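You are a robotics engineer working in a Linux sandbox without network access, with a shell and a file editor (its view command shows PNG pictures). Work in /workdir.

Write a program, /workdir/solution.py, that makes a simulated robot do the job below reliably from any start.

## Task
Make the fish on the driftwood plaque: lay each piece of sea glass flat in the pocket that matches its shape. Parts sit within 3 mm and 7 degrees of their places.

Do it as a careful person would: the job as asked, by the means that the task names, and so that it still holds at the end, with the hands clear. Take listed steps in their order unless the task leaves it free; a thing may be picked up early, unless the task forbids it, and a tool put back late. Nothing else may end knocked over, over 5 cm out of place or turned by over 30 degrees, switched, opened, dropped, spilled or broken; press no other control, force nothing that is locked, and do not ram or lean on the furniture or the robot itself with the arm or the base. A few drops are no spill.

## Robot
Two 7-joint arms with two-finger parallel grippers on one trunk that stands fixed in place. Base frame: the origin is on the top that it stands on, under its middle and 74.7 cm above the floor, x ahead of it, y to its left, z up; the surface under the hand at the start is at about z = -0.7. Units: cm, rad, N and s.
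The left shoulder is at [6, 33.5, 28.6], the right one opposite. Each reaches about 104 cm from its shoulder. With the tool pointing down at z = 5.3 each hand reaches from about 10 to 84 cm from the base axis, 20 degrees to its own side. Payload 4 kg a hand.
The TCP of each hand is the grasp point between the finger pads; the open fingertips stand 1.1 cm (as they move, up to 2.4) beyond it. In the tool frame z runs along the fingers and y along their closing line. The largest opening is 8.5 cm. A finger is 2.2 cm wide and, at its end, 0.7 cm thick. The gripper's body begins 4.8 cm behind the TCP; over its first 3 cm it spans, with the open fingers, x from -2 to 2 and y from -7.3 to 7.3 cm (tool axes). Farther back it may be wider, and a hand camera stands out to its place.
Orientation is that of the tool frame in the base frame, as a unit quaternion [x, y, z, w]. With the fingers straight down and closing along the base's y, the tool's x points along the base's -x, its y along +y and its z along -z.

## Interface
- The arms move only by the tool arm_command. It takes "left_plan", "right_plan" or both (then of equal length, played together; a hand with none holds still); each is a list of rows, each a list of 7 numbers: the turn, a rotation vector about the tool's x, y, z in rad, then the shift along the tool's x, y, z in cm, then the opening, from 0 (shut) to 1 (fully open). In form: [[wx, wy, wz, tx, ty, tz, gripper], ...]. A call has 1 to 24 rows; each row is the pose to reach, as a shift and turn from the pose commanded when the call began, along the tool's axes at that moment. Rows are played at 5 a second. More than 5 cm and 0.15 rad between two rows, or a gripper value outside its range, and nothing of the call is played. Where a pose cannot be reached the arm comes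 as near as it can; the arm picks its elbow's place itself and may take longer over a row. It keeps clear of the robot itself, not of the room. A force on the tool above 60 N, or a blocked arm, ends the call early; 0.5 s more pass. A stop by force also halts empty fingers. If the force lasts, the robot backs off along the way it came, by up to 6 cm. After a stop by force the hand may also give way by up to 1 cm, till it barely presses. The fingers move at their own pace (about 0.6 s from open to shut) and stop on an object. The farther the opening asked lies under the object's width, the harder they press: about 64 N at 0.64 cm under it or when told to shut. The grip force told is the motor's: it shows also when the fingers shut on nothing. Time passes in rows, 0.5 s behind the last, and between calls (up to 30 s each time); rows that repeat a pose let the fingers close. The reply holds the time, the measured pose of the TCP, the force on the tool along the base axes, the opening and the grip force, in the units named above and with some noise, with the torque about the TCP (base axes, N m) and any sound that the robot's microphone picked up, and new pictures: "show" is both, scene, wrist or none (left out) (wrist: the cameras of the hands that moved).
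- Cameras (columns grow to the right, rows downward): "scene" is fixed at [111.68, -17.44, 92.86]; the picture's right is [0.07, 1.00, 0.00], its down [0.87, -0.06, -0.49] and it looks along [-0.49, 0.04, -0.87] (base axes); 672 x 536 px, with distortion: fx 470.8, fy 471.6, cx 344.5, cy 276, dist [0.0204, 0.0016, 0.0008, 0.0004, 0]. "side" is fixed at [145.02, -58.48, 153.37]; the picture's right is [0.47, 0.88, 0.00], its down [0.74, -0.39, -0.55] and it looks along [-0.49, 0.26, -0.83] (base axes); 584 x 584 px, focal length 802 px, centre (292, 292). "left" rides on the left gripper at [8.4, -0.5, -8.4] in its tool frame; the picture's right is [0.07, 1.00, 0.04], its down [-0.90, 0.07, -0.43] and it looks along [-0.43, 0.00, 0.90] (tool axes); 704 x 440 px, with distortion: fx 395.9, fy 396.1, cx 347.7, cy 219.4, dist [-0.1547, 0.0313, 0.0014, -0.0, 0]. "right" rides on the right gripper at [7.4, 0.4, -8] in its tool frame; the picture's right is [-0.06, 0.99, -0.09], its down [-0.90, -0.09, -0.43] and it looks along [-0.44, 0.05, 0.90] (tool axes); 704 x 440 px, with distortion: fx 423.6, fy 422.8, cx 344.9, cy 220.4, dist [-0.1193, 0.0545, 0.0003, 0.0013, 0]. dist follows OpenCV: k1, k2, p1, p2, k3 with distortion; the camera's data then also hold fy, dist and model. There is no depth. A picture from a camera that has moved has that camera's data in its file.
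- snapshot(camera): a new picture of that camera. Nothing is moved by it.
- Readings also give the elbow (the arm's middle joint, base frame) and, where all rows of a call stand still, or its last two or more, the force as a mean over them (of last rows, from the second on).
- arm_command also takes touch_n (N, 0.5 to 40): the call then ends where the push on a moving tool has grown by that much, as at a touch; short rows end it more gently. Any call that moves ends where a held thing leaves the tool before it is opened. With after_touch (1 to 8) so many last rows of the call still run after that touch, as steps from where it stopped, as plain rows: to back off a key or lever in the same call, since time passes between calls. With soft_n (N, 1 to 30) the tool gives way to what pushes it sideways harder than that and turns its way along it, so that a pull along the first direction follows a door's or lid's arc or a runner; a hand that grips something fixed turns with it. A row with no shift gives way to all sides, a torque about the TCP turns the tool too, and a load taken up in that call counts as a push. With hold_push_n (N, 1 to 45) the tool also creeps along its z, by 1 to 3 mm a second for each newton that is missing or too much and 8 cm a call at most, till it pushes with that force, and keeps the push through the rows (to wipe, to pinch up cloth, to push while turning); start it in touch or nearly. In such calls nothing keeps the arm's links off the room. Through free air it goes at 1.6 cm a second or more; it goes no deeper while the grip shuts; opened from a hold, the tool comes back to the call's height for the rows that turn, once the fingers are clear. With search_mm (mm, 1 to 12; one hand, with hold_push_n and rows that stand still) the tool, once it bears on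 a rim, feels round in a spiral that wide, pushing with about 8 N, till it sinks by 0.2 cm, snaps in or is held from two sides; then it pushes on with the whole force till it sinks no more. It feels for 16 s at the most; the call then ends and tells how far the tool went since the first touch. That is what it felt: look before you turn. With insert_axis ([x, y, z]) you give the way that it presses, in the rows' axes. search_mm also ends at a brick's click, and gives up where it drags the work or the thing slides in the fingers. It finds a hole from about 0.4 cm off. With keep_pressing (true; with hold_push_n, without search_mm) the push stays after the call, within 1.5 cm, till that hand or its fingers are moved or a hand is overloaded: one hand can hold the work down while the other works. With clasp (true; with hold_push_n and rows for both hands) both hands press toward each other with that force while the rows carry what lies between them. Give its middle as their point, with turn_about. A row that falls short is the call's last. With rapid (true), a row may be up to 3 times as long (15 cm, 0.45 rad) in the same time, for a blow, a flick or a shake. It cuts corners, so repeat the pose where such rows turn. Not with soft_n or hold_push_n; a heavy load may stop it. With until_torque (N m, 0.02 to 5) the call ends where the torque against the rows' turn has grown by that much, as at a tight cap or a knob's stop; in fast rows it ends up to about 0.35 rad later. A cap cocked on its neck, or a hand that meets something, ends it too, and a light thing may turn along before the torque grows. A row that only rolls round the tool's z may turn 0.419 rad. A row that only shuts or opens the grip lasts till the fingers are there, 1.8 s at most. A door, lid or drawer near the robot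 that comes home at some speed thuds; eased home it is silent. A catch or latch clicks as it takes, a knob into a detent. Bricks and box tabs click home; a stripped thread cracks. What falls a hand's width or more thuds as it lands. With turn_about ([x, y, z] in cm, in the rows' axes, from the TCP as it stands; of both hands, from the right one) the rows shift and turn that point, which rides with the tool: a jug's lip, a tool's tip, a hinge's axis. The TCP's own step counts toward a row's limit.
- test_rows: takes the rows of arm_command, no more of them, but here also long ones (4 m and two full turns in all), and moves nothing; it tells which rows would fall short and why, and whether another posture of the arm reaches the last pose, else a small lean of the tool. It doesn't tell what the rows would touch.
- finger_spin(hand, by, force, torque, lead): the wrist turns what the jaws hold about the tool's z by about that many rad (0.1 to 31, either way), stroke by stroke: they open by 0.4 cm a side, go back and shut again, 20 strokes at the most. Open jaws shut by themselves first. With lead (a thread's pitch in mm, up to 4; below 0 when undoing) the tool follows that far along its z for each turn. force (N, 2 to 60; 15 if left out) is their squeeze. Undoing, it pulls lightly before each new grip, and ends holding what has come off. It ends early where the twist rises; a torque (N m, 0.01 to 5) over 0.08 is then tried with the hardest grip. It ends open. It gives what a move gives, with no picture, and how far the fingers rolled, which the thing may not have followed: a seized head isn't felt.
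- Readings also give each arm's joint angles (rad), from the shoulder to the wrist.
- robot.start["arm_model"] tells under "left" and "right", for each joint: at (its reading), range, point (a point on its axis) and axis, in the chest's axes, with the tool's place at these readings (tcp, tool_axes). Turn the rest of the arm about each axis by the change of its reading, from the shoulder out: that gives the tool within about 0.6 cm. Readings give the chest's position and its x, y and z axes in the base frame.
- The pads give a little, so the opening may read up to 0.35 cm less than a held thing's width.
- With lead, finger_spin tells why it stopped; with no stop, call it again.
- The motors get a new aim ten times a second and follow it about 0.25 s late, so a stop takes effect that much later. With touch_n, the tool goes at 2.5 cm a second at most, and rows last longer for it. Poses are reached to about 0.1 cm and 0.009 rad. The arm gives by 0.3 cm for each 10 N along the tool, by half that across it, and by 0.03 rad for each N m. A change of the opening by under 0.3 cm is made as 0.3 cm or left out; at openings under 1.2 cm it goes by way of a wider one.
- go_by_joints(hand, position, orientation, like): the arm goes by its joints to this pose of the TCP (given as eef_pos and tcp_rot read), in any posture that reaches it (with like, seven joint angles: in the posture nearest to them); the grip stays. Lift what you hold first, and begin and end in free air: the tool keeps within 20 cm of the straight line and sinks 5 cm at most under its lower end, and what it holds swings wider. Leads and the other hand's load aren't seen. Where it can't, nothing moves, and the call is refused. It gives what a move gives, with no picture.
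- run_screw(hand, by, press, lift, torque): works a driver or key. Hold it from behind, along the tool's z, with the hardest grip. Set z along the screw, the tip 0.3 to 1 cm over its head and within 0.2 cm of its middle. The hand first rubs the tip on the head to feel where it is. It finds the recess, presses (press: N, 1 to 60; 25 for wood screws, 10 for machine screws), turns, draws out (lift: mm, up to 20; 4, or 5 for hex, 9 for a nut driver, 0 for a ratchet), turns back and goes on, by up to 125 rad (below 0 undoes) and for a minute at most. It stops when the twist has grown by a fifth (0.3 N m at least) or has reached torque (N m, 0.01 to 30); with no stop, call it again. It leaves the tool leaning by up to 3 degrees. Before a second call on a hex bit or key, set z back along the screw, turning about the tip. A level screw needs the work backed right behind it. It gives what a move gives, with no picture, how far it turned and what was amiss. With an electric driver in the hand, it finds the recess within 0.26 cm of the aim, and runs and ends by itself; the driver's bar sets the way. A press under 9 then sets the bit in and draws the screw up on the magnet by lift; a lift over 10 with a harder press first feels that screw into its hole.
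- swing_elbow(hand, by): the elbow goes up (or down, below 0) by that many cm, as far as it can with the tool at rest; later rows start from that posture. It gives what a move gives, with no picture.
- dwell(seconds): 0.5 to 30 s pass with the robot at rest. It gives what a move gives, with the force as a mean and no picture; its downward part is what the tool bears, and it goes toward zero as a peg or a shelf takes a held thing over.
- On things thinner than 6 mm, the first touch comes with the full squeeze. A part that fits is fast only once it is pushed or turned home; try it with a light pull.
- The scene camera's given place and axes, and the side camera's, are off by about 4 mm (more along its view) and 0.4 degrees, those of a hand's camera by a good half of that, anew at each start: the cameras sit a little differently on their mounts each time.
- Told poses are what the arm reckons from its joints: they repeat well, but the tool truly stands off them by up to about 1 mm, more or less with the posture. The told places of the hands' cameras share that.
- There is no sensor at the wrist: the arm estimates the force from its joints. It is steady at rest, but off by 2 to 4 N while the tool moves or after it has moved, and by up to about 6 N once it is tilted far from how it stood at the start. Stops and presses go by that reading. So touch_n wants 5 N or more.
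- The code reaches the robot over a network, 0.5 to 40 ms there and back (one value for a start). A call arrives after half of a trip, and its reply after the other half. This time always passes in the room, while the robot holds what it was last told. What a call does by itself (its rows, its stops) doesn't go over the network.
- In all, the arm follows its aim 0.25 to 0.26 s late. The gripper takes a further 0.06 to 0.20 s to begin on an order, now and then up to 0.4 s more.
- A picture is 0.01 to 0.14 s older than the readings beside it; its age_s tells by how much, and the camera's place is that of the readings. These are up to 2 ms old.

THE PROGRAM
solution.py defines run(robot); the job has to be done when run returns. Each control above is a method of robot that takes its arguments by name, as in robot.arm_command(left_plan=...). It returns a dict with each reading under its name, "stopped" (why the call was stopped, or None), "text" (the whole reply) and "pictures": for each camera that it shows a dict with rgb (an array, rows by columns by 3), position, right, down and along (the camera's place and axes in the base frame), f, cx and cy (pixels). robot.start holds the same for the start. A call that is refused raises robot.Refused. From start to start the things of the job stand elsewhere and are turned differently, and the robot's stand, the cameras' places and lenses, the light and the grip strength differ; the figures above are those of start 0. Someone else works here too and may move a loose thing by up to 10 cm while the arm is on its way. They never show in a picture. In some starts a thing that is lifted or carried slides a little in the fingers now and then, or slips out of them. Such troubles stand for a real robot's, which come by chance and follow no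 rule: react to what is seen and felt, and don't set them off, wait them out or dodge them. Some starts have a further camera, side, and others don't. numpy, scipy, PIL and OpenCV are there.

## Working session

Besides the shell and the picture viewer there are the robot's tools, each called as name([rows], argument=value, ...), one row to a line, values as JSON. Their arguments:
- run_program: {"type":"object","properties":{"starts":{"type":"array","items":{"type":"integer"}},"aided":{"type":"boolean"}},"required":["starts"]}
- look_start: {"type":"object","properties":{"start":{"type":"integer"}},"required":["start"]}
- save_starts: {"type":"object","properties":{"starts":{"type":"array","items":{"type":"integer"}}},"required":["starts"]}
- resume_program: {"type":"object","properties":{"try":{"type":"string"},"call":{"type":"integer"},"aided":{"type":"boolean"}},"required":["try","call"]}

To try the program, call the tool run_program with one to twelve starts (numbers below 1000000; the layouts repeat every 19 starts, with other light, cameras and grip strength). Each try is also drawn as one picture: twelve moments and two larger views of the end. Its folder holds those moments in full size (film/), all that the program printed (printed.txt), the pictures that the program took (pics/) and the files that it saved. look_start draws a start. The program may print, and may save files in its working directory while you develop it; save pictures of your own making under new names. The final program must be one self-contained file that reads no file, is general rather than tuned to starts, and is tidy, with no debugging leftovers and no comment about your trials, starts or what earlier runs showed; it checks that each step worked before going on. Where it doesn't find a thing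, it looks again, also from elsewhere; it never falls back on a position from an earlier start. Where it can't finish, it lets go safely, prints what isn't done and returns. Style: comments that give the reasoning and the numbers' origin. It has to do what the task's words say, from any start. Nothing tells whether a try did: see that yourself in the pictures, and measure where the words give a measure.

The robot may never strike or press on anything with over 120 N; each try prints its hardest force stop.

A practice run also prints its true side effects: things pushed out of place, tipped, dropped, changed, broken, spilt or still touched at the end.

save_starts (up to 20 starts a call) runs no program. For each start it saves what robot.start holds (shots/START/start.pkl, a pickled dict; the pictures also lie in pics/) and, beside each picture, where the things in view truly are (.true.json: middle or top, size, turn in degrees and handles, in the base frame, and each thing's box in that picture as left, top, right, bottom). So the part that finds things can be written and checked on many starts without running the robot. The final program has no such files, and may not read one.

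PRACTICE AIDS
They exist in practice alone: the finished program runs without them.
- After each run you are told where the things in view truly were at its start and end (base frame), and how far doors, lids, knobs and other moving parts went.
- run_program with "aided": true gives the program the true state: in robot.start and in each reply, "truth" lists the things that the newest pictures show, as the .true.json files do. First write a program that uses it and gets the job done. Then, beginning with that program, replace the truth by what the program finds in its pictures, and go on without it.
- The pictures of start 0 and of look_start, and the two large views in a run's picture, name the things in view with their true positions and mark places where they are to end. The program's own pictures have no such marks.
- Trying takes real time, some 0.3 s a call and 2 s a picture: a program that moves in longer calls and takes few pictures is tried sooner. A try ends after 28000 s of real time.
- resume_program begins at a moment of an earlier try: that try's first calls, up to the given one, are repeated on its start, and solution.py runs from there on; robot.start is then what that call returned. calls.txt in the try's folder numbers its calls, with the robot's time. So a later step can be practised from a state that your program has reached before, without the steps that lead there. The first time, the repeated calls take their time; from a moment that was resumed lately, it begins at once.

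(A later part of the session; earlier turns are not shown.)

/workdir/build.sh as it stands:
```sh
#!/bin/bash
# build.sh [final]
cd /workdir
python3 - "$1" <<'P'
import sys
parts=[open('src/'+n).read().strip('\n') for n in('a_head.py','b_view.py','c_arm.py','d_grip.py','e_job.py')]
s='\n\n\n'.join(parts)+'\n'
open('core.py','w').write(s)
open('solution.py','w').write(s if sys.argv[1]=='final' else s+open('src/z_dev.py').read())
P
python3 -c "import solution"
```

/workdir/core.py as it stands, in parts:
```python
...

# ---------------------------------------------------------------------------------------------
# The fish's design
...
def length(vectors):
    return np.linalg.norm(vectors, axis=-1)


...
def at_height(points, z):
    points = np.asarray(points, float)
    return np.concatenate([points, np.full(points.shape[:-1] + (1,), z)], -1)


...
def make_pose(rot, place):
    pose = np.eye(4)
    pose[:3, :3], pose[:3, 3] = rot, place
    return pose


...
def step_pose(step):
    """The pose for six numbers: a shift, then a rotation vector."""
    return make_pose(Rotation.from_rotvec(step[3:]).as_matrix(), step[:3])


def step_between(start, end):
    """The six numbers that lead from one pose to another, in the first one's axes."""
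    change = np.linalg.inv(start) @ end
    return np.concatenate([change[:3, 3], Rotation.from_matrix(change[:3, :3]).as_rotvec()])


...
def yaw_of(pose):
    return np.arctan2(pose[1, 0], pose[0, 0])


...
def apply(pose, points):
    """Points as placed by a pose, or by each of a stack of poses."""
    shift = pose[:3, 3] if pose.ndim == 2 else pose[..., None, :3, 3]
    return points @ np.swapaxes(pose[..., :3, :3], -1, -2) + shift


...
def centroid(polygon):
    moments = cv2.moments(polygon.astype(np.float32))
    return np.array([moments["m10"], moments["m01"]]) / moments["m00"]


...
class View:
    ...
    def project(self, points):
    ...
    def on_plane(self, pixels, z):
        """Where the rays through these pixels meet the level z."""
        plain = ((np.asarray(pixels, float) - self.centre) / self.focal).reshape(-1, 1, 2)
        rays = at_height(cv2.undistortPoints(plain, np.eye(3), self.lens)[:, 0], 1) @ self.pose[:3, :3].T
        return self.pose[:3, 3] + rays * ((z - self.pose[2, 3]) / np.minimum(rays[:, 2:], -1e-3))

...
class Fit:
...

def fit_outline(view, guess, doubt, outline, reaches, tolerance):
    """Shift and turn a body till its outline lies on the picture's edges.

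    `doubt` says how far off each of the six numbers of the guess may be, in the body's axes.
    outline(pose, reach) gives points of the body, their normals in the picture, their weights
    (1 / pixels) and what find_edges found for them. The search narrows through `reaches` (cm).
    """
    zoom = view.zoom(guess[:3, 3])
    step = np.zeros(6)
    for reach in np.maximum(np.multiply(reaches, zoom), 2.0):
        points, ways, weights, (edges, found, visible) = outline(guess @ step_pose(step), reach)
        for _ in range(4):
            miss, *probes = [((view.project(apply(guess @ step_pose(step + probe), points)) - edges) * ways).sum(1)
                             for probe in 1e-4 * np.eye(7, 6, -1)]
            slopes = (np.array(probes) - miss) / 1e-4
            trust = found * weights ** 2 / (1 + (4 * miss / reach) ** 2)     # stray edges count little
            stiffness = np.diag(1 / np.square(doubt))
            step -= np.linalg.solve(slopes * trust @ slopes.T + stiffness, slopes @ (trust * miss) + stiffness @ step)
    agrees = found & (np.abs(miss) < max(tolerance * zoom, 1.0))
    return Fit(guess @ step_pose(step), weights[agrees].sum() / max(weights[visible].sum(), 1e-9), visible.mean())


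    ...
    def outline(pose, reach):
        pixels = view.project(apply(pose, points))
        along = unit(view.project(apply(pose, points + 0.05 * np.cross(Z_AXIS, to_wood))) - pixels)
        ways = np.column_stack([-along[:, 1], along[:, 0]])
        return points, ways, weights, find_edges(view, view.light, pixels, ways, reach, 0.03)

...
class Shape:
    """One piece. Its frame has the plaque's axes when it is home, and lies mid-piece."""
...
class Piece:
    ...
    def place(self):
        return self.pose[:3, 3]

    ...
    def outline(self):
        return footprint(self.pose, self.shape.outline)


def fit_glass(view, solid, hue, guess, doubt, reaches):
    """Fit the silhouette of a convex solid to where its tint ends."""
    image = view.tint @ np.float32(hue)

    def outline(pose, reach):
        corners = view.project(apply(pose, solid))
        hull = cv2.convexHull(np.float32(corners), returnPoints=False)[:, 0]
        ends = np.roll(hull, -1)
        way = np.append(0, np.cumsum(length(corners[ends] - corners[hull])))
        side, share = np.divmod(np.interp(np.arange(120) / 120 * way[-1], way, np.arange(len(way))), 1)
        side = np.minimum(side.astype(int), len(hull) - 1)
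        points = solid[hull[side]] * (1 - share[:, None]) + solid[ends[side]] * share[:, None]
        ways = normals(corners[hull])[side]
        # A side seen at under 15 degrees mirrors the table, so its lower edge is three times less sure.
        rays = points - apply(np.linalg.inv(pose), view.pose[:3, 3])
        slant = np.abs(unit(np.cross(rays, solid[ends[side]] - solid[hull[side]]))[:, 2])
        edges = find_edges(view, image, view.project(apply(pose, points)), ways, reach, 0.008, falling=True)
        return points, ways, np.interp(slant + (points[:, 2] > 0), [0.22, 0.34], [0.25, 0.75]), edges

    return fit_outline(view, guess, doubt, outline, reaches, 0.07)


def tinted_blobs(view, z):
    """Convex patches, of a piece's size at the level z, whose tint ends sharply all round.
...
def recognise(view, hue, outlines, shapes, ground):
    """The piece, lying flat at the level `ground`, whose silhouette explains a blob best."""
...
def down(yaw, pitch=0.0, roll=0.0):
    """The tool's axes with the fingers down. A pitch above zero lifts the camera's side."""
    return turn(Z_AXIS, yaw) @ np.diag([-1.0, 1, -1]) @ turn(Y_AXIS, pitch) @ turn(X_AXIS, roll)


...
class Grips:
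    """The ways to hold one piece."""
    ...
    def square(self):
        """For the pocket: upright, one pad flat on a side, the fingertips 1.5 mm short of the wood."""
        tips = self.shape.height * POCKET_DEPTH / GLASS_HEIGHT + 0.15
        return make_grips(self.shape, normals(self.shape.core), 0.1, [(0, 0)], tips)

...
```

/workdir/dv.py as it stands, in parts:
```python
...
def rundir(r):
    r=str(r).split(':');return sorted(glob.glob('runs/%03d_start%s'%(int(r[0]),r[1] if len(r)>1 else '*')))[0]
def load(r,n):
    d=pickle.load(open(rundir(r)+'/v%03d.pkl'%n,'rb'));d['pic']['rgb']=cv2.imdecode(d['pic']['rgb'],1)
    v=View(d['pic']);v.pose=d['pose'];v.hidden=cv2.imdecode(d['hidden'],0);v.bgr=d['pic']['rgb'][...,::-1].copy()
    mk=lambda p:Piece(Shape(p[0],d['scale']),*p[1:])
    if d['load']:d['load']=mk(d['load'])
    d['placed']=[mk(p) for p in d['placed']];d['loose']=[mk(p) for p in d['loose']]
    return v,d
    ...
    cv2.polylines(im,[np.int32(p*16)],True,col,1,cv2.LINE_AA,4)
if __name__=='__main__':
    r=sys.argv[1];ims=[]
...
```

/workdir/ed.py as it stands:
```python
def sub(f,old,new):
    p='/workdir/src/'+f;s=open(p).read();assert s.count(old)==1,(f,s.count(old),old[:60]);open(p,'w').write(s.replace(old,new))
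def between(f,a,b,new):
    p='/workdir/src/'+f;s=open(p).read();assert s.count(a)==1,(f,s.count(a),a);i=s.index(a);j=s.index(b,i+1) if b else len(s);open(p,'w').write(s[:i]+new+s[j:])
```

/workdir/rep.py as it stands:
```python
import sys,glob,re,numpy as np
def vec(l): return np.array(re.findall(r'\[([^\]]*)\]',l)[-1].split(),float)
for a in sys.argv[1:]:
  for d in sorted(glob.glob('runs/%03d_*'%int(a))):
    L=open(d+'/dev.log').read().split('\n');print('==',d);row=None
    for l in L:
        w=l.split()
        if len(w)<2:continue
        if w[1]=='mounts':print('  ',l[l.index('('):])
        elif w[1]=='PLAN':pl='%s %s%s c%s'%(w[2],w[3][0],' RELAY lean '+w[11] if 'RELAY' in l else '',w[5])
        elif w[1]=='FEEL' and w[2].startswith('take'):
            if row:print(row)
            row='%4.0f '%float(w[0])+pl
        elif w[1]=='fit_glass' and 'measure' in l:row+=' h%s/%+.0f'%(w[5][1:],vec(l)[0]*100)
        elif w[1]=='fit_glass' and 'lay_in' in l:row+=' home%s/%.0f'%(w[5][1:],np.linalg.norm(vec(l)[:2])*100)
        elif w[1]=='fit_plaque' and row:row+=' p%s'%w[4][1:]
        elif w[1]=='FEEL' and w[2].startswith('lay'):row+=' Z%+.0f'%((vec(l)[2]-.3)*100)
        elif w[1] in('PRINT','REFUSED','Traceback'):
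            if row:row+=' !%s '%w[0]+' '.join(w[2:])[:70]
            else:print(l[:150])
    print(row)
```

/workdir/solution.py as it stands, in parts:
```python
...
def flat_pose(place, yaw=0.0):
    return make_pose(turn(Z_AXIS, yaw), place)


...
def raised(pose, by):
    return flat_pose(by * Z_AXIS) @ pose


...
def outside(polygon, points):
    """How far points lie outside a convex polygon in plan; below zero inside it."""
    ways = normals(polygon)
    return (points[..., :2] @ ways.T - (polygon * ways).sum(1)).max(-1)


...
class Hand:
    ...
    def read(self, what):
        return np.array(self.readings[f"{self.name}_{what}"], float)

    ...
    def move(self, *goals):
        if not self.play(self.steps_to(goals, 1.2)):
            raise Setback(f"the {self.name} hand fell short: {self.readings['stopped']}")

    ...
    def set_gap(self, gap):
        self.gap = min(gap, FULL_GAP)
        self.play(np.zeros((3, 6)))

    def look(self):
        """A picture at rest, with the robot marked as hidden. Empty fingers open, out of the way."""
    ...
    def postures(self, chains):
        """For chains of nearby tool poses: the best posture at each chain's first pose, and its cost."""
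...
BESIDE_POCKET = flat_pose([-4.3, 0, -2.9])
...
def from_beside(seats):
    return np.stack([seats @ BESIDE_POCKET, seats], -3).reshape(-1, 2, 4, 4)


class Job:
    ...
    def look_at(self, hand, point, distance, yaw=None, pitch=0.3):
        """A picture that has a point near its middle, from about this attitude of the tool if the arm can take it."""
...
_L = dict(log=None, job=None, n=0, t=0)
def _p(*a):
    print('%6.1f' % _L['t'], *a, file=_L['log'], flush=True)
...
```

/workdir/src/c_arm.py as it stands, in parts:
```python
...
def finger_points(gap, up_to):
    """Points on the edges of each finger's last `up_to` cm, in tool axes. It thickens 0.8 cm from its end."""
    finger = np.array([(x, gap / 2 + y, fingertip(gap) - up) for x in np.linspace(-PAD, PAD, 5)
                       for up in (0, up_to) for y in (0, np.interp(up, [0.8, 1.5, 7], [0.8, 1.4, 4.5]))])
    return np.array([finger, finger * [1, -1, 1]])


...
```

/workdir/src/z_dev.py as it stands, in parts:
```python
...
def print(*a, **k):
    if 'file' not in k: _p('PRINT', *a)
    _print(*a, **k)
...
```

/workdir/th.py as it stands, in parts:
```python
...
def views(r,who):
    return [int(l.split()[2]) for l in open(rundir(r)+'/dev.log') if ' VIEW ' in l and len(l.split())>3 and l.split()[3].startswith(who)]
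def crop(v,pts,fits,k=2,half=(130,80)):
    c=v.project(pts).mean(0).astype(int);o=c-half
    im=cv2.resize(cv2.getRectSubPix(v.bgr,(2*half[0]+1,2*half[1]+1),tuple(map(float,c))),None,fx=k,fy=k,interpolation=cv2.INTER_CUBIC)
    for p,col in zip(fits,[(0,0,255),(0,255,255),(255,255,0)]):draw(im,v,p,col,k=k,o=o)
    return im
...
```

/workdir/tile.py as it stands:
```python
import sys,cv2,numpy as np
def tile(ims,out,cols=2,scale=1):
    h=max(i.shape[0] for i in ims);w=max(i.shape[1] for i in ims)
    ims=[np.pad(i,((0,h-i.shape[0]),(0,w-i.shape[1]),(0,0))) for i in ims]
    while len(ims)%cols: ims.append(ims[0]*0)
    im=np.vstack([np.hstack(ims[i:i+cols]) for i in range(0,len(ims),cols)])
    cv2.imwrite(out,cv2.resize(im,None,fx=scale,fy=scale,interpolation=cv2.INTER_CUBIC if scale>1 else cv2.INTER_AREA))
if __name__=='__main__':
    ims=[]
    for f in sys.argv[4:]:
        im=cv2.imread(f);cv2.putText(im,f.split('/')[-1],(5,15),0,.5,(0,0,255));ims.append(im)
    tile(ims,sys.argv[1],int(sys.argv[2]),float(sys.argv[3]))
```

```bash
cd /workdir && sed -i "s/w\[2\].startswith('lay')/w[2].startswith(('lay','sink'))/" rep.py && cat > ts.py <<'E'
from th import *
def terr(d,L):
    p=d['tool']@L.pose;sh=L.shape
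    c=apply(p,at_height((sh.outline.max(0)+sh.outline.min(0))/2,0))
    T=[t for t in d['truth'] if 'glass' in t['name']]
    if not T:return None
    t=min(T,key=lambda t:length(t['centre']-c))
    return (t['centre']-c)@d['tool'][:3,:3],np.round((t['yaw']-np.degrees(yaw_of(p))+90)%180-90,1),t['tilt']
if __name__=='__main__':
  for r in sys.argv[1:]:
    for l in open(rundir(r)+'/dev.log'):
        if 'fit_glass measure_load' in l:
            w=l.split();n=int(w[3][1:]);v,d=load(r,n);x=np.array(l[l.index('[')+1:l.index(']')].split(),float);e=terr(d,d['load'])
            if abs(x[0])>.13 or abs(e[0][0])>.13 or abs(e[1])>1.5:print(r,w[0],n,'#',d['load'].shape.index,d['hand'][0],w[5],'fit %.2f %.1f'%(-x[0],np.degrees(x[5])),'TRUE',*e)
E
python3 ts.py 9:0 9:3 9:4 9:5 9:7 9:8 9:9 9:10
cat > tg.py <<'E'
from dv import *
ims=[]
for i in range(10):
    sh=Shape(i,1.0);G=Grips(sh).square[::2]
    for g in G:
        im=np.full((190,190,3),255,np.uint8);T=lambda p:np.int32((p[...,:2]*[22,-22]+95)*16)
        cv2.fillPoly(im,[T(sh.outline)],(200,200,120),cv2.LINE_AA,4)
        for f in finger_points(g.width,0):cv2.fillPoly(im,[cv2.convexHull(T(apply(g.tool,f)))],(60,60,60),cv2.LINE_AA,4)
        cv2.putText(im,'#%d w%.2f c%.1f'%(i,g.width,g.cost),(2,13),0,.5,(0,0,255));ims.append(im)
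tile(ims,'v/a.png',7)
E
python3 tg.py
```

```text
9:0 89.8 16 # 3 l 0.75 fit 0.32 0.5 TRUE [0.227 0.021 0.222] -0.3 3
9:0 269.9 44 # 5 l 0.84 fit -0.13 2.2 TRUE [-0.234 -0.093  0.085] 1.6 4
9:3 81.0 15 # 0 r 0.83 fit 0.02 0.1 TRUE [ 0.146  0.066 -0.088] 0.6 0
9:3 165.7 26 # 1 r 0.70 fit 0.18 -0.1 TRUE [ 0.162 -0.11   0.077] 0.5 2
9:3 174.9 27 # 1 r 0.34 fit 0.26 2.5 TRUE [ 0.081 -0.111  0.383] 0.6 4
9:3 222.6 34 # 3 r 0.95 fit -0.04 0.6 TRUE [ 0.145 -0.049 -0.08 ] 1.3 0
9:3 257.1 39 # 9 r 0.68 fit 0.17 -0.3 TRUE [ 0.161 -0.028  0.061] 0.5 5
9:3 462.9 63 # 7 r 0.97 fit -0.01 0.4 TRUE [ 0.152  0.082 -0.129] 0.3 0
9:4 102.7 18 # 2 r 0.76 fit -0.14 -0.6 TRUE [-0.014  0.007  0.031] 0.4 1
9:4 153.5 26 # 5 r 0.86 fit -0.16 -1.1 TRUE [-0.124  0.018  0.013] -0.5 0
9:4 280.3 40 # 6 l 0.78 fit -0.08 0.0 TRUE [-0.155 -0.003 -0.029] 0.3 0
9:5 119.4 23 # 7 l 0.56 fit 0.20 3.9 TRUE [0.238 0.142 0.07 ] 2.9 3
9:7 118.2 21 # 9 l 0.98 fit 0.03 1.5 TRUE [ 0.158  0.014 -0.076] 1.5 0
9:7 190.3 30 # 1 l 0.96 fit 0.02 -0.2 TRUE [ 0.209  0.006 -0.05 ] 0.2 0
9:7 218.6 34 # 6 l 0.78 fit -0.14 2.4 TRUE [ 0.012 -0.006 -0.067] 2.2 0
9:7 226.3 35 # 6 l 0.98 fit 0.03 -0.4 TRUE [ 0.151  0.013 -0.11 ] 0.5 0
9:7 279.6 42 # 7 l 0.96 fit 0.00 -0.2 TRUE [ 0.168  0.005 -0.086] -0.2 0
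9:7 413.8 59 # 3 r 0.79 fit -0.14 0.9 TRUE [-0.043 -0.056  0.006] 0.4 4
9:8 191.6 32 # 3 r 0.66 fit 0.16 -1.0 TRUE [0.14  0.012 0.154] -0.4 2
9:8 448.4 60 # 5 r 0.77 fit -0.17 0.3 TRUE [-0.15  -0.027 -0.025] 0.6 0
9:9 127.4 22 # 6 l 0.88 fit -0.18 0.2 TRUE [-0.003  0.01  -0.024] 0.2 0
9:9 137.4 23 # 6 l 0.94 fit 0.16 -0.3 TRUE [ 0.178 -0.05   0.026] -0.5 0
9:9 417.1 55 # 8 l 0.90 fit -0.01 -0.2 TRUE [0.134 0.033 0.076] -0.3 0
```

View /workdir/v/a.png

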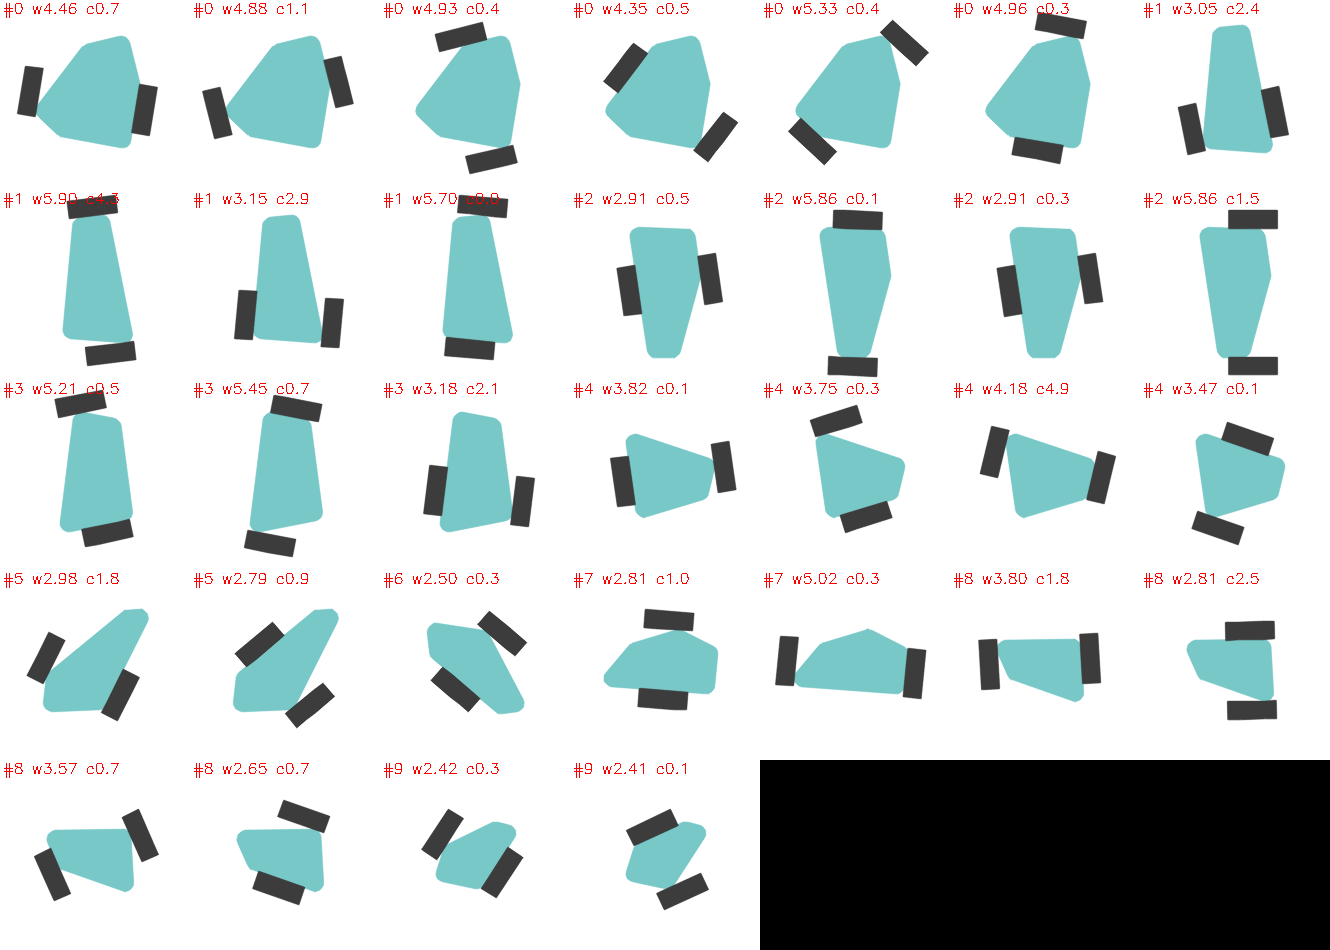

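```bash
cd /workdir && cat > ev.py <<'E'
from dv import *
# ev.py run t0 t1 : log + truth changes
r=sys.argv[1];t0,t1=map(float,sys.argv[2:4]);known=[]
for l in open(rundir(r)+'/dev.log'):
    w=l.split()
    try:t=float(w[0])
    except: print(l[:170].rstrip());continue
    if w[1]=='VIEW' and t<=t1:
        d=pickle.load(open(rundir(r)+'/v%03d.pkl'%int(w[2]),'rb'));new=[]
        for q in d['truth'] or []:
            if all(length(np.array(q['centre'])-k)>.25 for k in known):known.append(q['centre']);new.append('%s%s y%d t%s'%(q['name'][:5],q['centre'],q['yaw'],q.get('tilt')))
        if t>=t0:print(l.rstrip()[:60],*(['NEW']+new if new else []))
    elif t0<=t<=t1 and (len(sys.argv)>4 or w[1] not in('.','loose','FEEL')):print(l.rstrip()[:180])
E
python3 ev.py 9:7 66 86; python3 ev.py 9:7 335 376 | grep -v seen;  python3 ev.py 9:5 119 170
```

```text
  70.9 VIEW 13 approach
  70.9 seen v13 t0.3 #5(19.44 -3.33 0.36 -174.4):0.97
  70.9 PLAN #5 left cost 4.2 w 2.61 gripcost 0.5 lean 0.00 t0.1 grasp (19.37 -2.99 2.74 -134.8)
  75.8 PRINT the fingers didn't close on the upper tail fin as planned
  79.7 VIEW 14 recover NEW sea g[20.0, 4.0, 0.4] y-175 t0
  79.7 seen v14 t0.3 #5(20.00 4.30 0.36 -175.8):0.82
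  82.8 VIEW 15 look_at<recover
  82.8 seen v15 t0.3 #5(20.00 4.21 0.36 -174.6):0.80
  82.8 PLAN #5 left cost 6.5 w 2.78 gripcost 1.6 lean 0.00 t0.5 grasp (20.46 4.68 2.73 -111.1)
 337.4 VIEW 49 approach
 337.4 PLAN #3 right cost 48.8 w 2.98 gripcost 3.8 lean 0.15 t0.4 grasp (20.95 40.15 2.48 98.2) RELAY
 343.7 PRINT the rear slice slipped out of the fingers
 347.4 VIEW 50 recover NEW sea g[21.2, 40.2, 0.4] y-169 t0
 350.5 VIEW 51 look_at<recover
 350.5 PLAN #3 right cost 51.7 w 2.98 gripcost 5.6 lean 0.30 t1.0 grasp (20.93 40.91 2.57 93.5) RELAY
 354.4 VIEW 52 approach
 354.4 PLAN #3 right cost 50.6 w 2.98 gripcost 5.6 lean 0.30 t0.4 grasp (20.97 40.85 2.56 93.0) RELAY
 361.3 PRINT the rear slice slipped out of the fingers
 365.1 VIEW 53 recover NEW sea g[20.4, 40.7, 0.4] y-158 t0
 368.1 VIEW 54 look_at<recover
 368.1 PLAN #3 right cost 54.0 w 2.98 gripcost 7.4 lean 0.45 t1.0 grasp (20.06 41.17 2.59 103.9) RELAY
 372.4 VIEW 55 approach
 372.4 PLAN #3 right cost 52.5 w 2.98 gripcost 7.4 lean 0.45 t0.4 grasp (20.06 41.11 2.59 104.3) RELAY
 119.4 VIEW 23 find_pocket<lay_in NEW sea g[48.4, 5.1, 4.9] y-96 t3
 119.4 fit_plaque v23 agree 0.88 vis 0.45 [-0.045 -0.007  0.003  0.001 -0.001 -0.002]
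 119.4 fit_glass measure_load<find_pocket<lay_in v23 agree 0.56 vis 1.00 [-0.196  0.    -0.004 -0.    -0.     0.068]
 119.4 PRINT the back fin has shifted in the fingers
 131.0 VIEW 24 set_down<recover NEW sea g[57.0, 7.3, 0.4] y-87 t0
 131.0 seen v24 t0.3 #7(56.79 7.13 0.43 -85.3):0.89
 131.0 PLAN #7 left cost 6.7 w 2.94 gripcost 0.3 lean 0.00 t0.5 grasp (57.06 7.13 2.77 -89.7)
 138.3 VIEW 25 approach
 138.3 seen v25 t0.3
 138.3 PRINT the back fin is not where it was seen
 142.0 VIEW 26 recover
 142.0 seen v26 t0.5 #7(56.87 6.90 0.44 -87.0):0.79
 144.9 VIEW 27 look_at<recover
 144.9 seen v27 t0.4 #9(56.70 23.48 0.44 71.7):0.88
 144.9 PLAN #1 left cost 10.2 w 5.96 gripcost 0.2 lean 0.00 t0.4 grasp (22.23 11.72 2.29 -22.3)
 151.5 VIEW 28 approach
 151.5 seen v28 t0.3 #1(22.08 11.44 0.43 -17.1):0.98
 151.5 PLAN #1 left cost 12.0 w 3.19 gripcost 2.5 lean 0.00 t0.1 grasp (21.63 10.28 2.74 -95.6)
 157.1 VIEW 29 approach
 157.1 seen v29 t0.2
 157.1 PRINT the front slice is not where it was seen
 160.6 VIEW 30 recover
 160.6 seen v30 t0.3
 163.5 VIEW 31 look_at<recover
 163.5 seen v31 t0.4 #0(27.43 28.06 0.44 -178.8):0.83 #1(22.12 11.35 0.44 -16.9):0.72
 163.5 PLAN #1 left cost 9.0 w 5.96 gripcost 0.2 lean 0.00 t0.4 grasp (22.26 11.70 2.29 -22.1)
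 168.9 VIEW 32 approach
 168.9 seen v32 t0.3 #1(22.09 11.45 0.43 -17.0):0.98
 168.9 PLAN #1 left cost 13.5 w 3.30 gripcost 3.1 lean 0.00 t0.1 grasp (21.77 9.85 2.73 67.7)
```

```bash
cd /workdir && python3 dv.py 9:5 2 0.9 25 27 29 30; python3 - <<'E'
from dv import *
for n in (25,27,29,30):
    v,d=load('9:5',n);S=[Shape(i,d['scale']) for i in range(10)]
    for hue,o in tinted_blobs(v,d['ground']+.7):
        p=recognise(v,hue,o,S,d['ground']);print(n,hue,p.shape.index,p.place,'%.2f'%p.agreement)
E
```

```text
25 [0.5   0.866] 7 [56.877  6.953  0.437] 0.66
27 [0.5   0.866] 7 [56.966  6.962  0.439] 0.65
27 [0.866 0.5  ] 9 [56.697 23.483  0.439] 0.88
27 [0. 1.] 3 [37.079  5.115  0.44 ] 0.57
29 [-0.866  0.5  ] 1 [22.043 11.522  0.435] 0.69
29 [0.5   0.866] 8 [34.888  9.936  0.44 ] 0.56
30 [-0.866  0.5  ] 2 [21.966 11.342  0.439] 0.61
30 [0.5   0.866] 8 [34.448  9.714  0.439] 0.52
```

View /workdir/v/a.png

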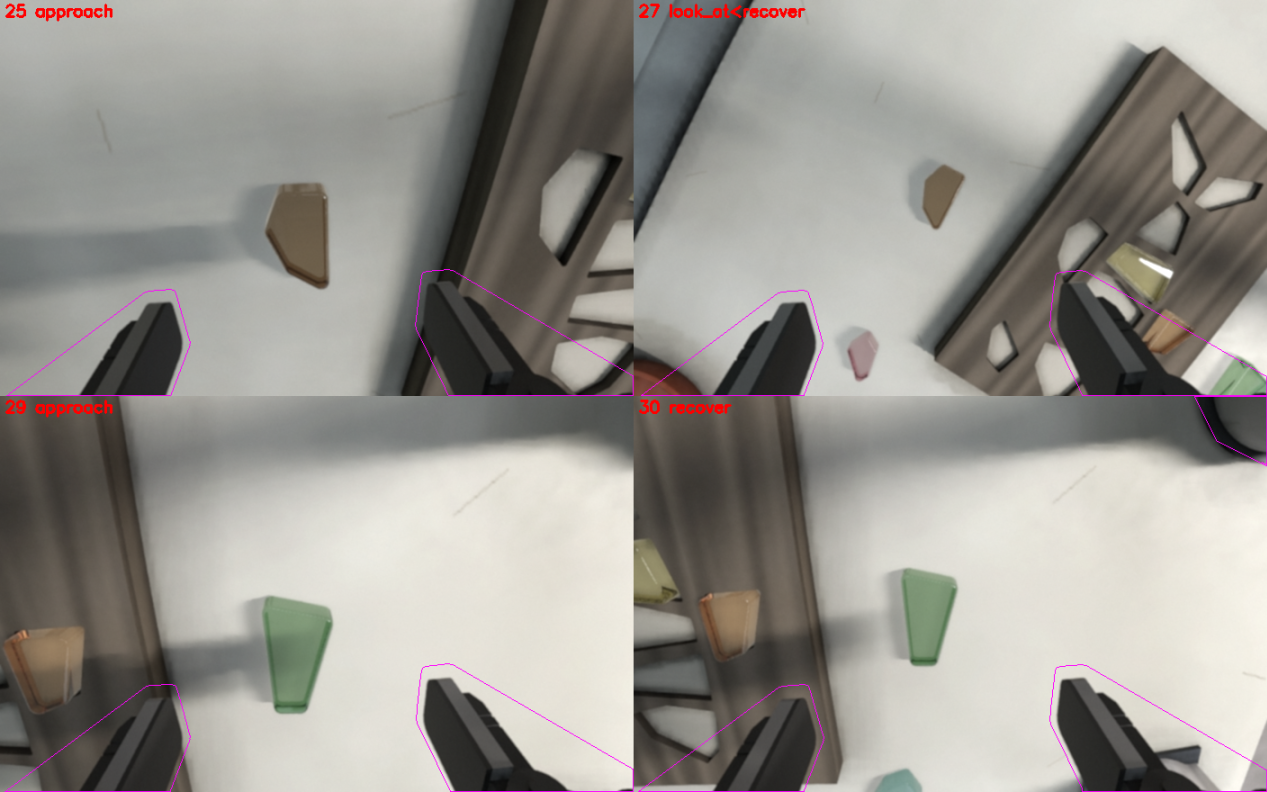

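```bash
cd /workdir && cat > te.py <<'E'
from th import *
import core
def edges_of(v,p,doubt=[.5,.5,.01,.002,.002,.2]):
    rec=[];fe=core.find_edges
    def f(*a,**k):
        r=fe(*a,**k);rec.append((a,r));return r
    core.find_edges=f;fit=fit_glass(v,p.shape.solid,p.hue,p.pose,doubt,[.3,.15,.12]);core.find_edges=fe
    return fit,rec[-1]
def show(v,p,k=3,half=(70,70)):
    fit,(a,(e,found,vis))=edges_of(v,p);P=apply(fit.pose,p.shape.solid);c=v.project(P).mean(0).astype(int);o=c-half;out=[]
    t=v.tint@np.float32(p.hue);t0=np.median(t);b=v.bgr
    for v.bgr in(b,np.dstack([np.uint8(np.clip((t-t0)*500+70,0,255))]*3)):
        im=crop(v,P,[P],k,half)
        for q in e[found]:cv2.circle(im,tuple(np.int32((q-o+.5)*k)),1,(255,0,0),-1)
        out.append(im)
    v.bgr=b;return out
if __name__=='__main__':
  ims=[]
  for n,i in ((25,7),(29,1),(30,1)):
    v,d=load('9:5',n)
    hue,o=tinted_blobs(v,d['ground']+.7)[0];p=recognise(v,hue,o,[Shape(i,d['scale'])],d['ground']);print(p.agreement);ims+=show(v,p)
  tile(ims[::2]+ims[1::2],'v/a.png',3)
E
python3 te.py
```

```text
0.6604088924641591
0.6864360533466836
0.5064290522802073
```

View /workdir/v/a.png

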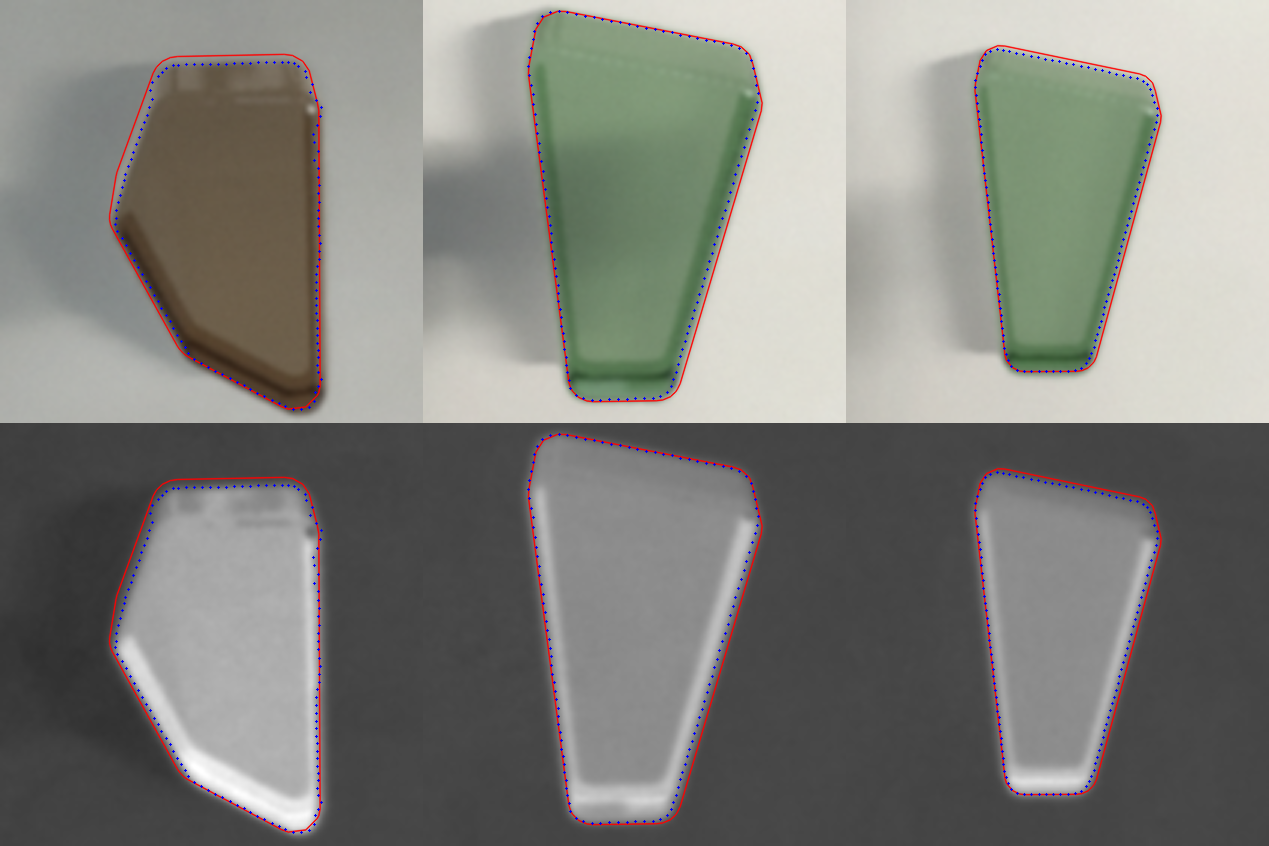

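```bash
cd /workdir && python3 - <<'E'
from ed import *
between('b_view.py','def fit_outline(','# ------','''def fit_outline(view, guess, doubt, outline, reaches, tolerance, most_blur=0.0):
    """Shift and turn a body till its outline lies on the picture's edges.

    `doubt` says how far off each of the six numbers of the guess may be, in the body's axes.
    outline(pose, reach) gives points of the body, their normals in the picture, their weights
    (1 / pixels) and what find_edges found for them. The search narrows through `reaches` (cm).
    Blur draws all edges of a dark thing inward alike; up to `most_blur` pixels are allowed for.
    """
    zoom = view.zoom(guess[:3, 3])
    step, blur = np.zeros(6), most_blur / 2
    stiffness = np.diag(1 / np.square(doubt))
    for reach in np.maximum(np.multiply(reaches, zoom), 2.0):
        points, ways, weights, (edges, found, visible) = outline(guess @ step_pose(step), reach + blur)
        for _ in range(4):
            miss, *probes = [((view.project(apply(guess @ step_pose(step + probe), points)) - edges) * ways).sum(1)
                             - blur for probe in 1e-4 * np.eye(7, 6, -1)]
            slopes = (np.array(probes) - miss) / 1e-4
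            trust = found * weights ** 2 / (1 + (4 * miss / reach) ** 2)     # stray edges count little
            step -= np.linalg.solve(slopes * trust @ slopes.T + stiffness, slopes @ (trust * miss) + stiffness @ step)
            blur = np.clip(blur + trust @ miss / (trust.sum() + 2), 0, most_blur)
    agrees = found & (np.abs(miss) < max(tolerance * zoom, 1.0))
    return Fit(guess @ step_pose(step), weights[agrees].sum() / max(weights[visible].sum(), 1e-9), visible.mean())


''')
sub('b_view.py','outline, reaches, 0.07)','outline, reaches, TOL, BLUR)')
sub('b_view.py','def fit_glass(','TOL, BLUR = 0.07, 1.3\ndef fit_glass(')
E
./build.sh; cat > tb.py <<'E'
from ts import *
import core
R=['8:1','8:2','8:6']+['9:%d'%s for s in(0,3,4,5,7,8,9,10)]
core.TOL,core.BLUR=map(float,sys.argv[1:3])
A=[];H=[]
for r in R:
    a=[];h=[]
    for n in views(r,'approach')[::2]:
        v,d=load(r,n);S=[Shape(i,d['scale']) for i in range(10)];z=d['ground']+.7
        B=tinted_blobs(v,z)
        if not B:continue
        hue,o=min(B,key=lambda b:length(v.on_plane(centroid(b[1][0]),z)[0,:2]-d['tool'][:2,3]))
        p=recognise(v,hue,o,S,d['ground']);q=recognise(v,hue,o,[s for s in S if s is not p.shape],d['ground']);a.append((p.agreement,q.agreement))
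    for n in views(r,'lay_in')+views(r,'find_pocket'):
        v,d=load(r,n);L=d['load']
        if not L:continue
        e=terr(d,L)
        if e[2]>0:continue
        v.hidden[:]=0;pads=make_pose(down(0),[0,0,L.place[2]]);g=d['tool']@pads
        f=fit_glass(v,apply(np.linalg.inv(pads),L.solid),L.hue,g,[.3,.015,.01,.002,.004,.04],[.4,.2,.1]);s=step_between(g,f.pose)
        h.append((f.agreement,-s[0]-e[0][0],np.degrees(s[5])-e[1],-s[0] if d['who'].startswith('lay') else np.nan))
    A+=a;H+=h
A=np.array(A);H=np.array(H)
print(sys.argv[1:],'right',np.percentile(A[:,0],[2,10,50]),'wrong',np.percentile(A[:,1],[50,90,98]),'gap',np.percentile(A[:,0]-A[:,1],[2,10]),'hand',np.percentile(H[:,0],[2,10,50]),'err',np.nanmean(H[:,1:],0),np.nanstd(H[:,1:],0))
E
export OMP_NUM_THREADS=1; (python3 tb.py 0.07 0; python3 tb.py 0.06 1.3) & (python3 tb.py 0.07 1.3; python3 tb.py 0.07 2); wait
```

```text
['0.07', '0'] right [0.782 0.883 0.98 ] wrong [0.58  0.686 0.751] gap [0.185 0.271] hand [0.702 0.797 0.914] err [-0.03  -0.017 -0.046] [0.066 0.654 0.046]
['0.07', '1.3'] right [0.875 0.928 0.991] wrong [0.593 0.709 0.747] gap [0.237 0.27 ] hand [0.713 0.796 0.914] err [-0.034  0.022 -0.051] [0.065 0.575 0.055]
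['0.07', '2'] right [0.886 0.927 0.991] wrong [0.589 0.699 0.751] gap [0.244 0.281] hand [0.724 0.789 0.916] err [-0.035  0.024 -0.053] [0.066 0.577 0.059]
['0.06', '1.3'] right [0.86  0.912 0.982] wrong [0.557 0.672 0.72 ] gap [0.254 0.295] hand [0.677 0.763 0.89 ] err [-0.034  0.022 -0.051] [0.065 0.575 0.055]
```

```bash
cd /workdir && python3 - <<'E'
from ed import *
sub('b_view.py','outline, reaches, TOL, BLUR)','outline, reaches, 0.07, 1.5)')
sub('b_view.py','TOL, BLUR = 0.07, 1.3\n','')
E
./build.sh; python3 rep.py 9 | grep -E '==|Z.* Z|Z\+1[0-9]|home\.[3-6]|home\.../[12][0-9]' | cut -c1-210; python3 - <<'E'
from te import *
ims=[]
for r,n in(('9:9',22),('9:4',18),('9:7',34)):
    v,d=load(r,n);v.hidden[:]=0;L=d['load'];ims+=show(v,replace(L,pose=d['tool']@L.pose),2,(105,105))
tile(ims[::2]+ims[1::2],'v/a.png',3)
E
```

```text
== runs/009_start0
  74 #3 l c2.0 h.97/+1 p.98 h.87/+2 Z+50 Z+70 p.98 h.75/-32 !89.8 the rear slice has shifted in the fingers
 158 #2 l c5.5 h.98/+7 p.92 h.94/+2 Z-3 home.63/7
 211 #9 l c9.3 h.92/+2 p.00 h.81/-2 Z+0 home.68/15
 262 #5 l c5.4 h.80/+1 p.93 h.84/+13 Z-5 home.89/11
 378 #7 r c2.3 h.91/+1 p.98 h.95/-3 Z+4 home.84/13
 406 #6 r c6.4 h.90/+5 p.84 h.90/+1 Z+8 home.99/13 !431.2 empty []
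== runs/009_start10
  86 #8 r c4.0 h.99/+4 p.96 h.89/+5 Z-3 home.71/10
 223 #7 l c4.0 h.70/-3 p.98 h.72/+8 Z+1 home.70/13
 248 #9 l c11.6 h.94/+9 p.78 h.90/-3 Z+0 home.59/6
== runs/009_start3
 156 #1 r c4.6 h.90/+8 p.94 h.70/-18 Z+18 Z+69 p.93 h.34/-26 !174.9 the front slice has shifted in the fingers
 194 #1 r c6.0 h.92/+4 p.93 h.79/+0 Z-1 home.78/10
 219 #3 r c6.7 h.95/+4 p.92 h.88/+4 Z-10 home.81/13
 244 #9 r c8.4 h.89/-6 p.93 h.68/-17 Z+26 Z+24 p.93 h.59/-3 Z+24 Z+58 Z+52 Z+23 Z+22 Z+24 !285.8 the bubble doesn't sink into its pocket
 418 #8 l c9.2 h.96/-4 p.90 h.95/-6 Z-7 home.91/10
 459 #7 r c10.9 h.97/+2 p.93 h.83/-9 Z+14 home.72/7 !488.5 empty []
== runs/009_start4
  99 #2 r c3.7 h.76/+14 p.96 h.87/-7 Z-2 home.83/15
 328 #9 l c9.0 h.95/-2 p.98 h.86/-8 Z+2 home.59/16
 438 #8 r c2.6 h.95/-0 p.97 h.96/+2 Z-7 home.59/1 !461.1 empty []
== runs/009_start5
  64 #3 l c2.0 h.97/+6 p.85 h.84/+8 Z-4 home.75/12
  87 #8 l c3.7 h.83/+10 p.80 h.87/-1 Z-4 home.58/3
 267 #9 l c9.2 h.92/+5 p.90 h.84/+3 Z+0 home.64/15
 331 #2 r c7.5 h.98/+6 p.95 h.96/-1 Z-5 home.65/8
== runs/009_start7
  90 #5 l c5.7 h.77/-0 p.99 h.91/+4 Z+11 home.91/5
 114 #9 l c5.8 h.98/-3 p.99 h.89/-4 Z+22 Z+20 p.98 h.92/-4 Z+20 Z+20 Z+43 Z+15 home.72/5
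 187 #1 l c5.8 h.96/-2 p.97 h.96/-1 Z-5 home.69/1
 276 #7 l c7.9 h.96/-0 p.96 h.75/+5 Z-6 home.62/6
 403 #3 r c6.8 h.93/+5 p.98 h.79/+14 Z+12 home.91/2
== runs/009_start8
 177 #3 r c11.2 h.80/+1 p.92 h.66/-16 Z+13 home.64/14
 383 #9 l c2.2 h.97/+2 p.93 h.95/-2 Z+1 home.65/20
 445 #5 r c4.7 h.77/+17 p.72 h.91/+3 Z-8 home.89/10 !468.6 empty []
== runs/009_start9
  72 #1 l c2.2 h.72/+8 p.94 h.94/+2 Z-3 home.69/4
 124 #6 l c9.8 h.88/+18 p.89 h.94/-16 Z-6 home.99/14
```

View /workdir/v/a.png

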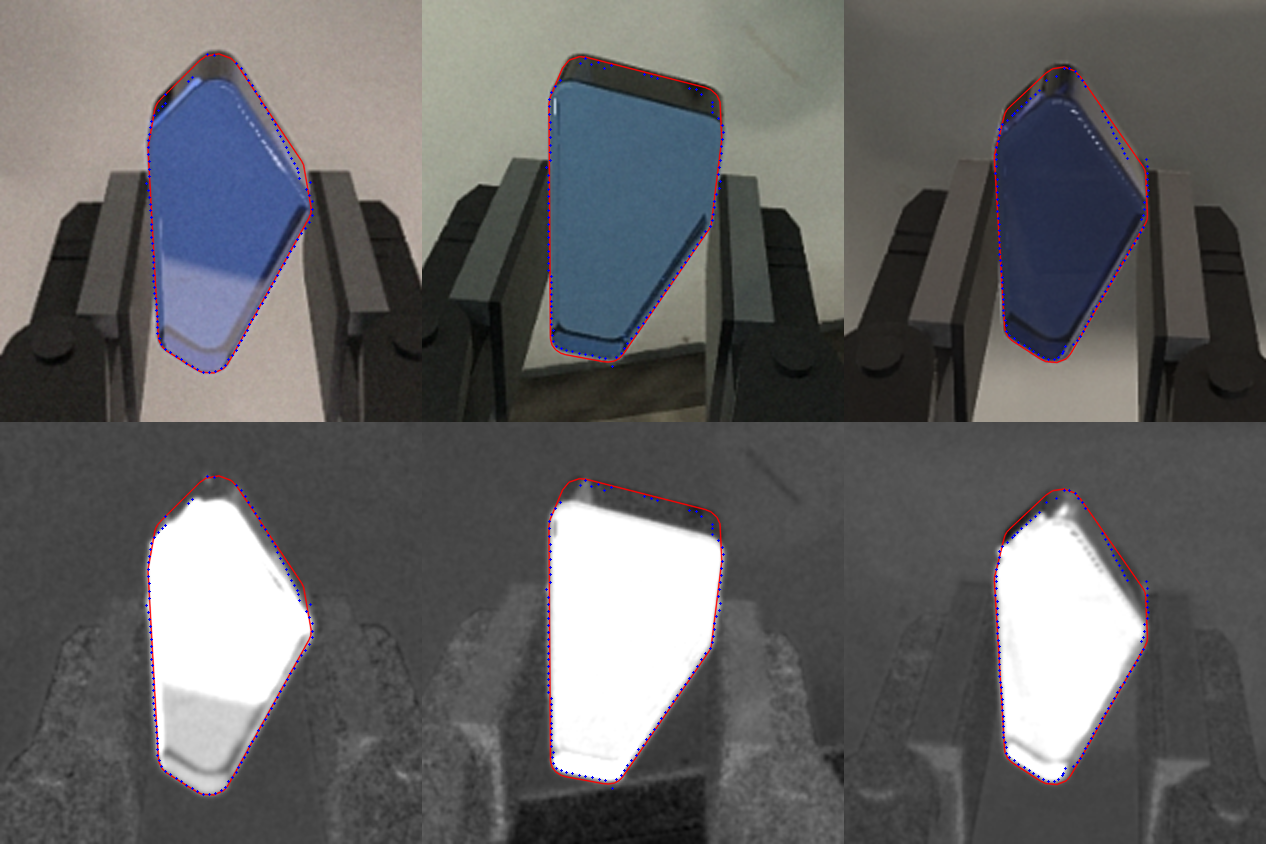

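```bash
cd /workdir && ./build.sh && cat >> solution.py <<'E'

_rng = np.random.default_rng()
_lay = Job.lay_in
def _drop_lay(self, hand):
    piece = hand.load
    if len(self.placed) + sum(t >= 99 for t in self.tries) in (0, 2, 3, 5):
        return _lay(self, hand)
    seat = self.plaque @ piece.shape.home @ np.linalg.inv(piece.pose)
    _L.setdefault('drops', [])
    for k in range(200):
        s = flat_pose([*_rng.normal(0, 4, 2), 0]) @ seat @ flat_pose([0, 0, 0], _rng.normal(0, .6))
        p = (s @ BESIDE_POCKET)[:3, 3]
        if outside(self.border, p) < 0.8 and all(length(p - q) > 7 for q in _L['drops']) and hand.postures(from_beside(s))[1][0] < 5: break
    _L['drops'].append(p)
    hand.reach(from_beside(s))
    at = hand.pose @ piece.pose
    hand.load = None
    hand.set_gap(hand.read('finger_gap') + .3)
    self.tries[piece.shape.index] = 99
    _p('DROP', piece.shape.index, _L['n'] + 1, *piece.hue, *at[:3, 3], yaw_of(at))
    hand.move(raised(hand.aim, 3))
    hand.look()
    ahead = at[:2, 3] - hand.chain.shoulder[:2]
    for yaw in (0.8, 2.9, 5.0):
        self.look_at(hand, at_height(at[:2, 3], self.plaque[2, 3]), 22, np.arctan2(ahead[1], ahead[0]) + yaw, 0.0)
Job.lay_in = _drop_lay
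E
python3 -c "import solution"
```

```text
(no output)
```

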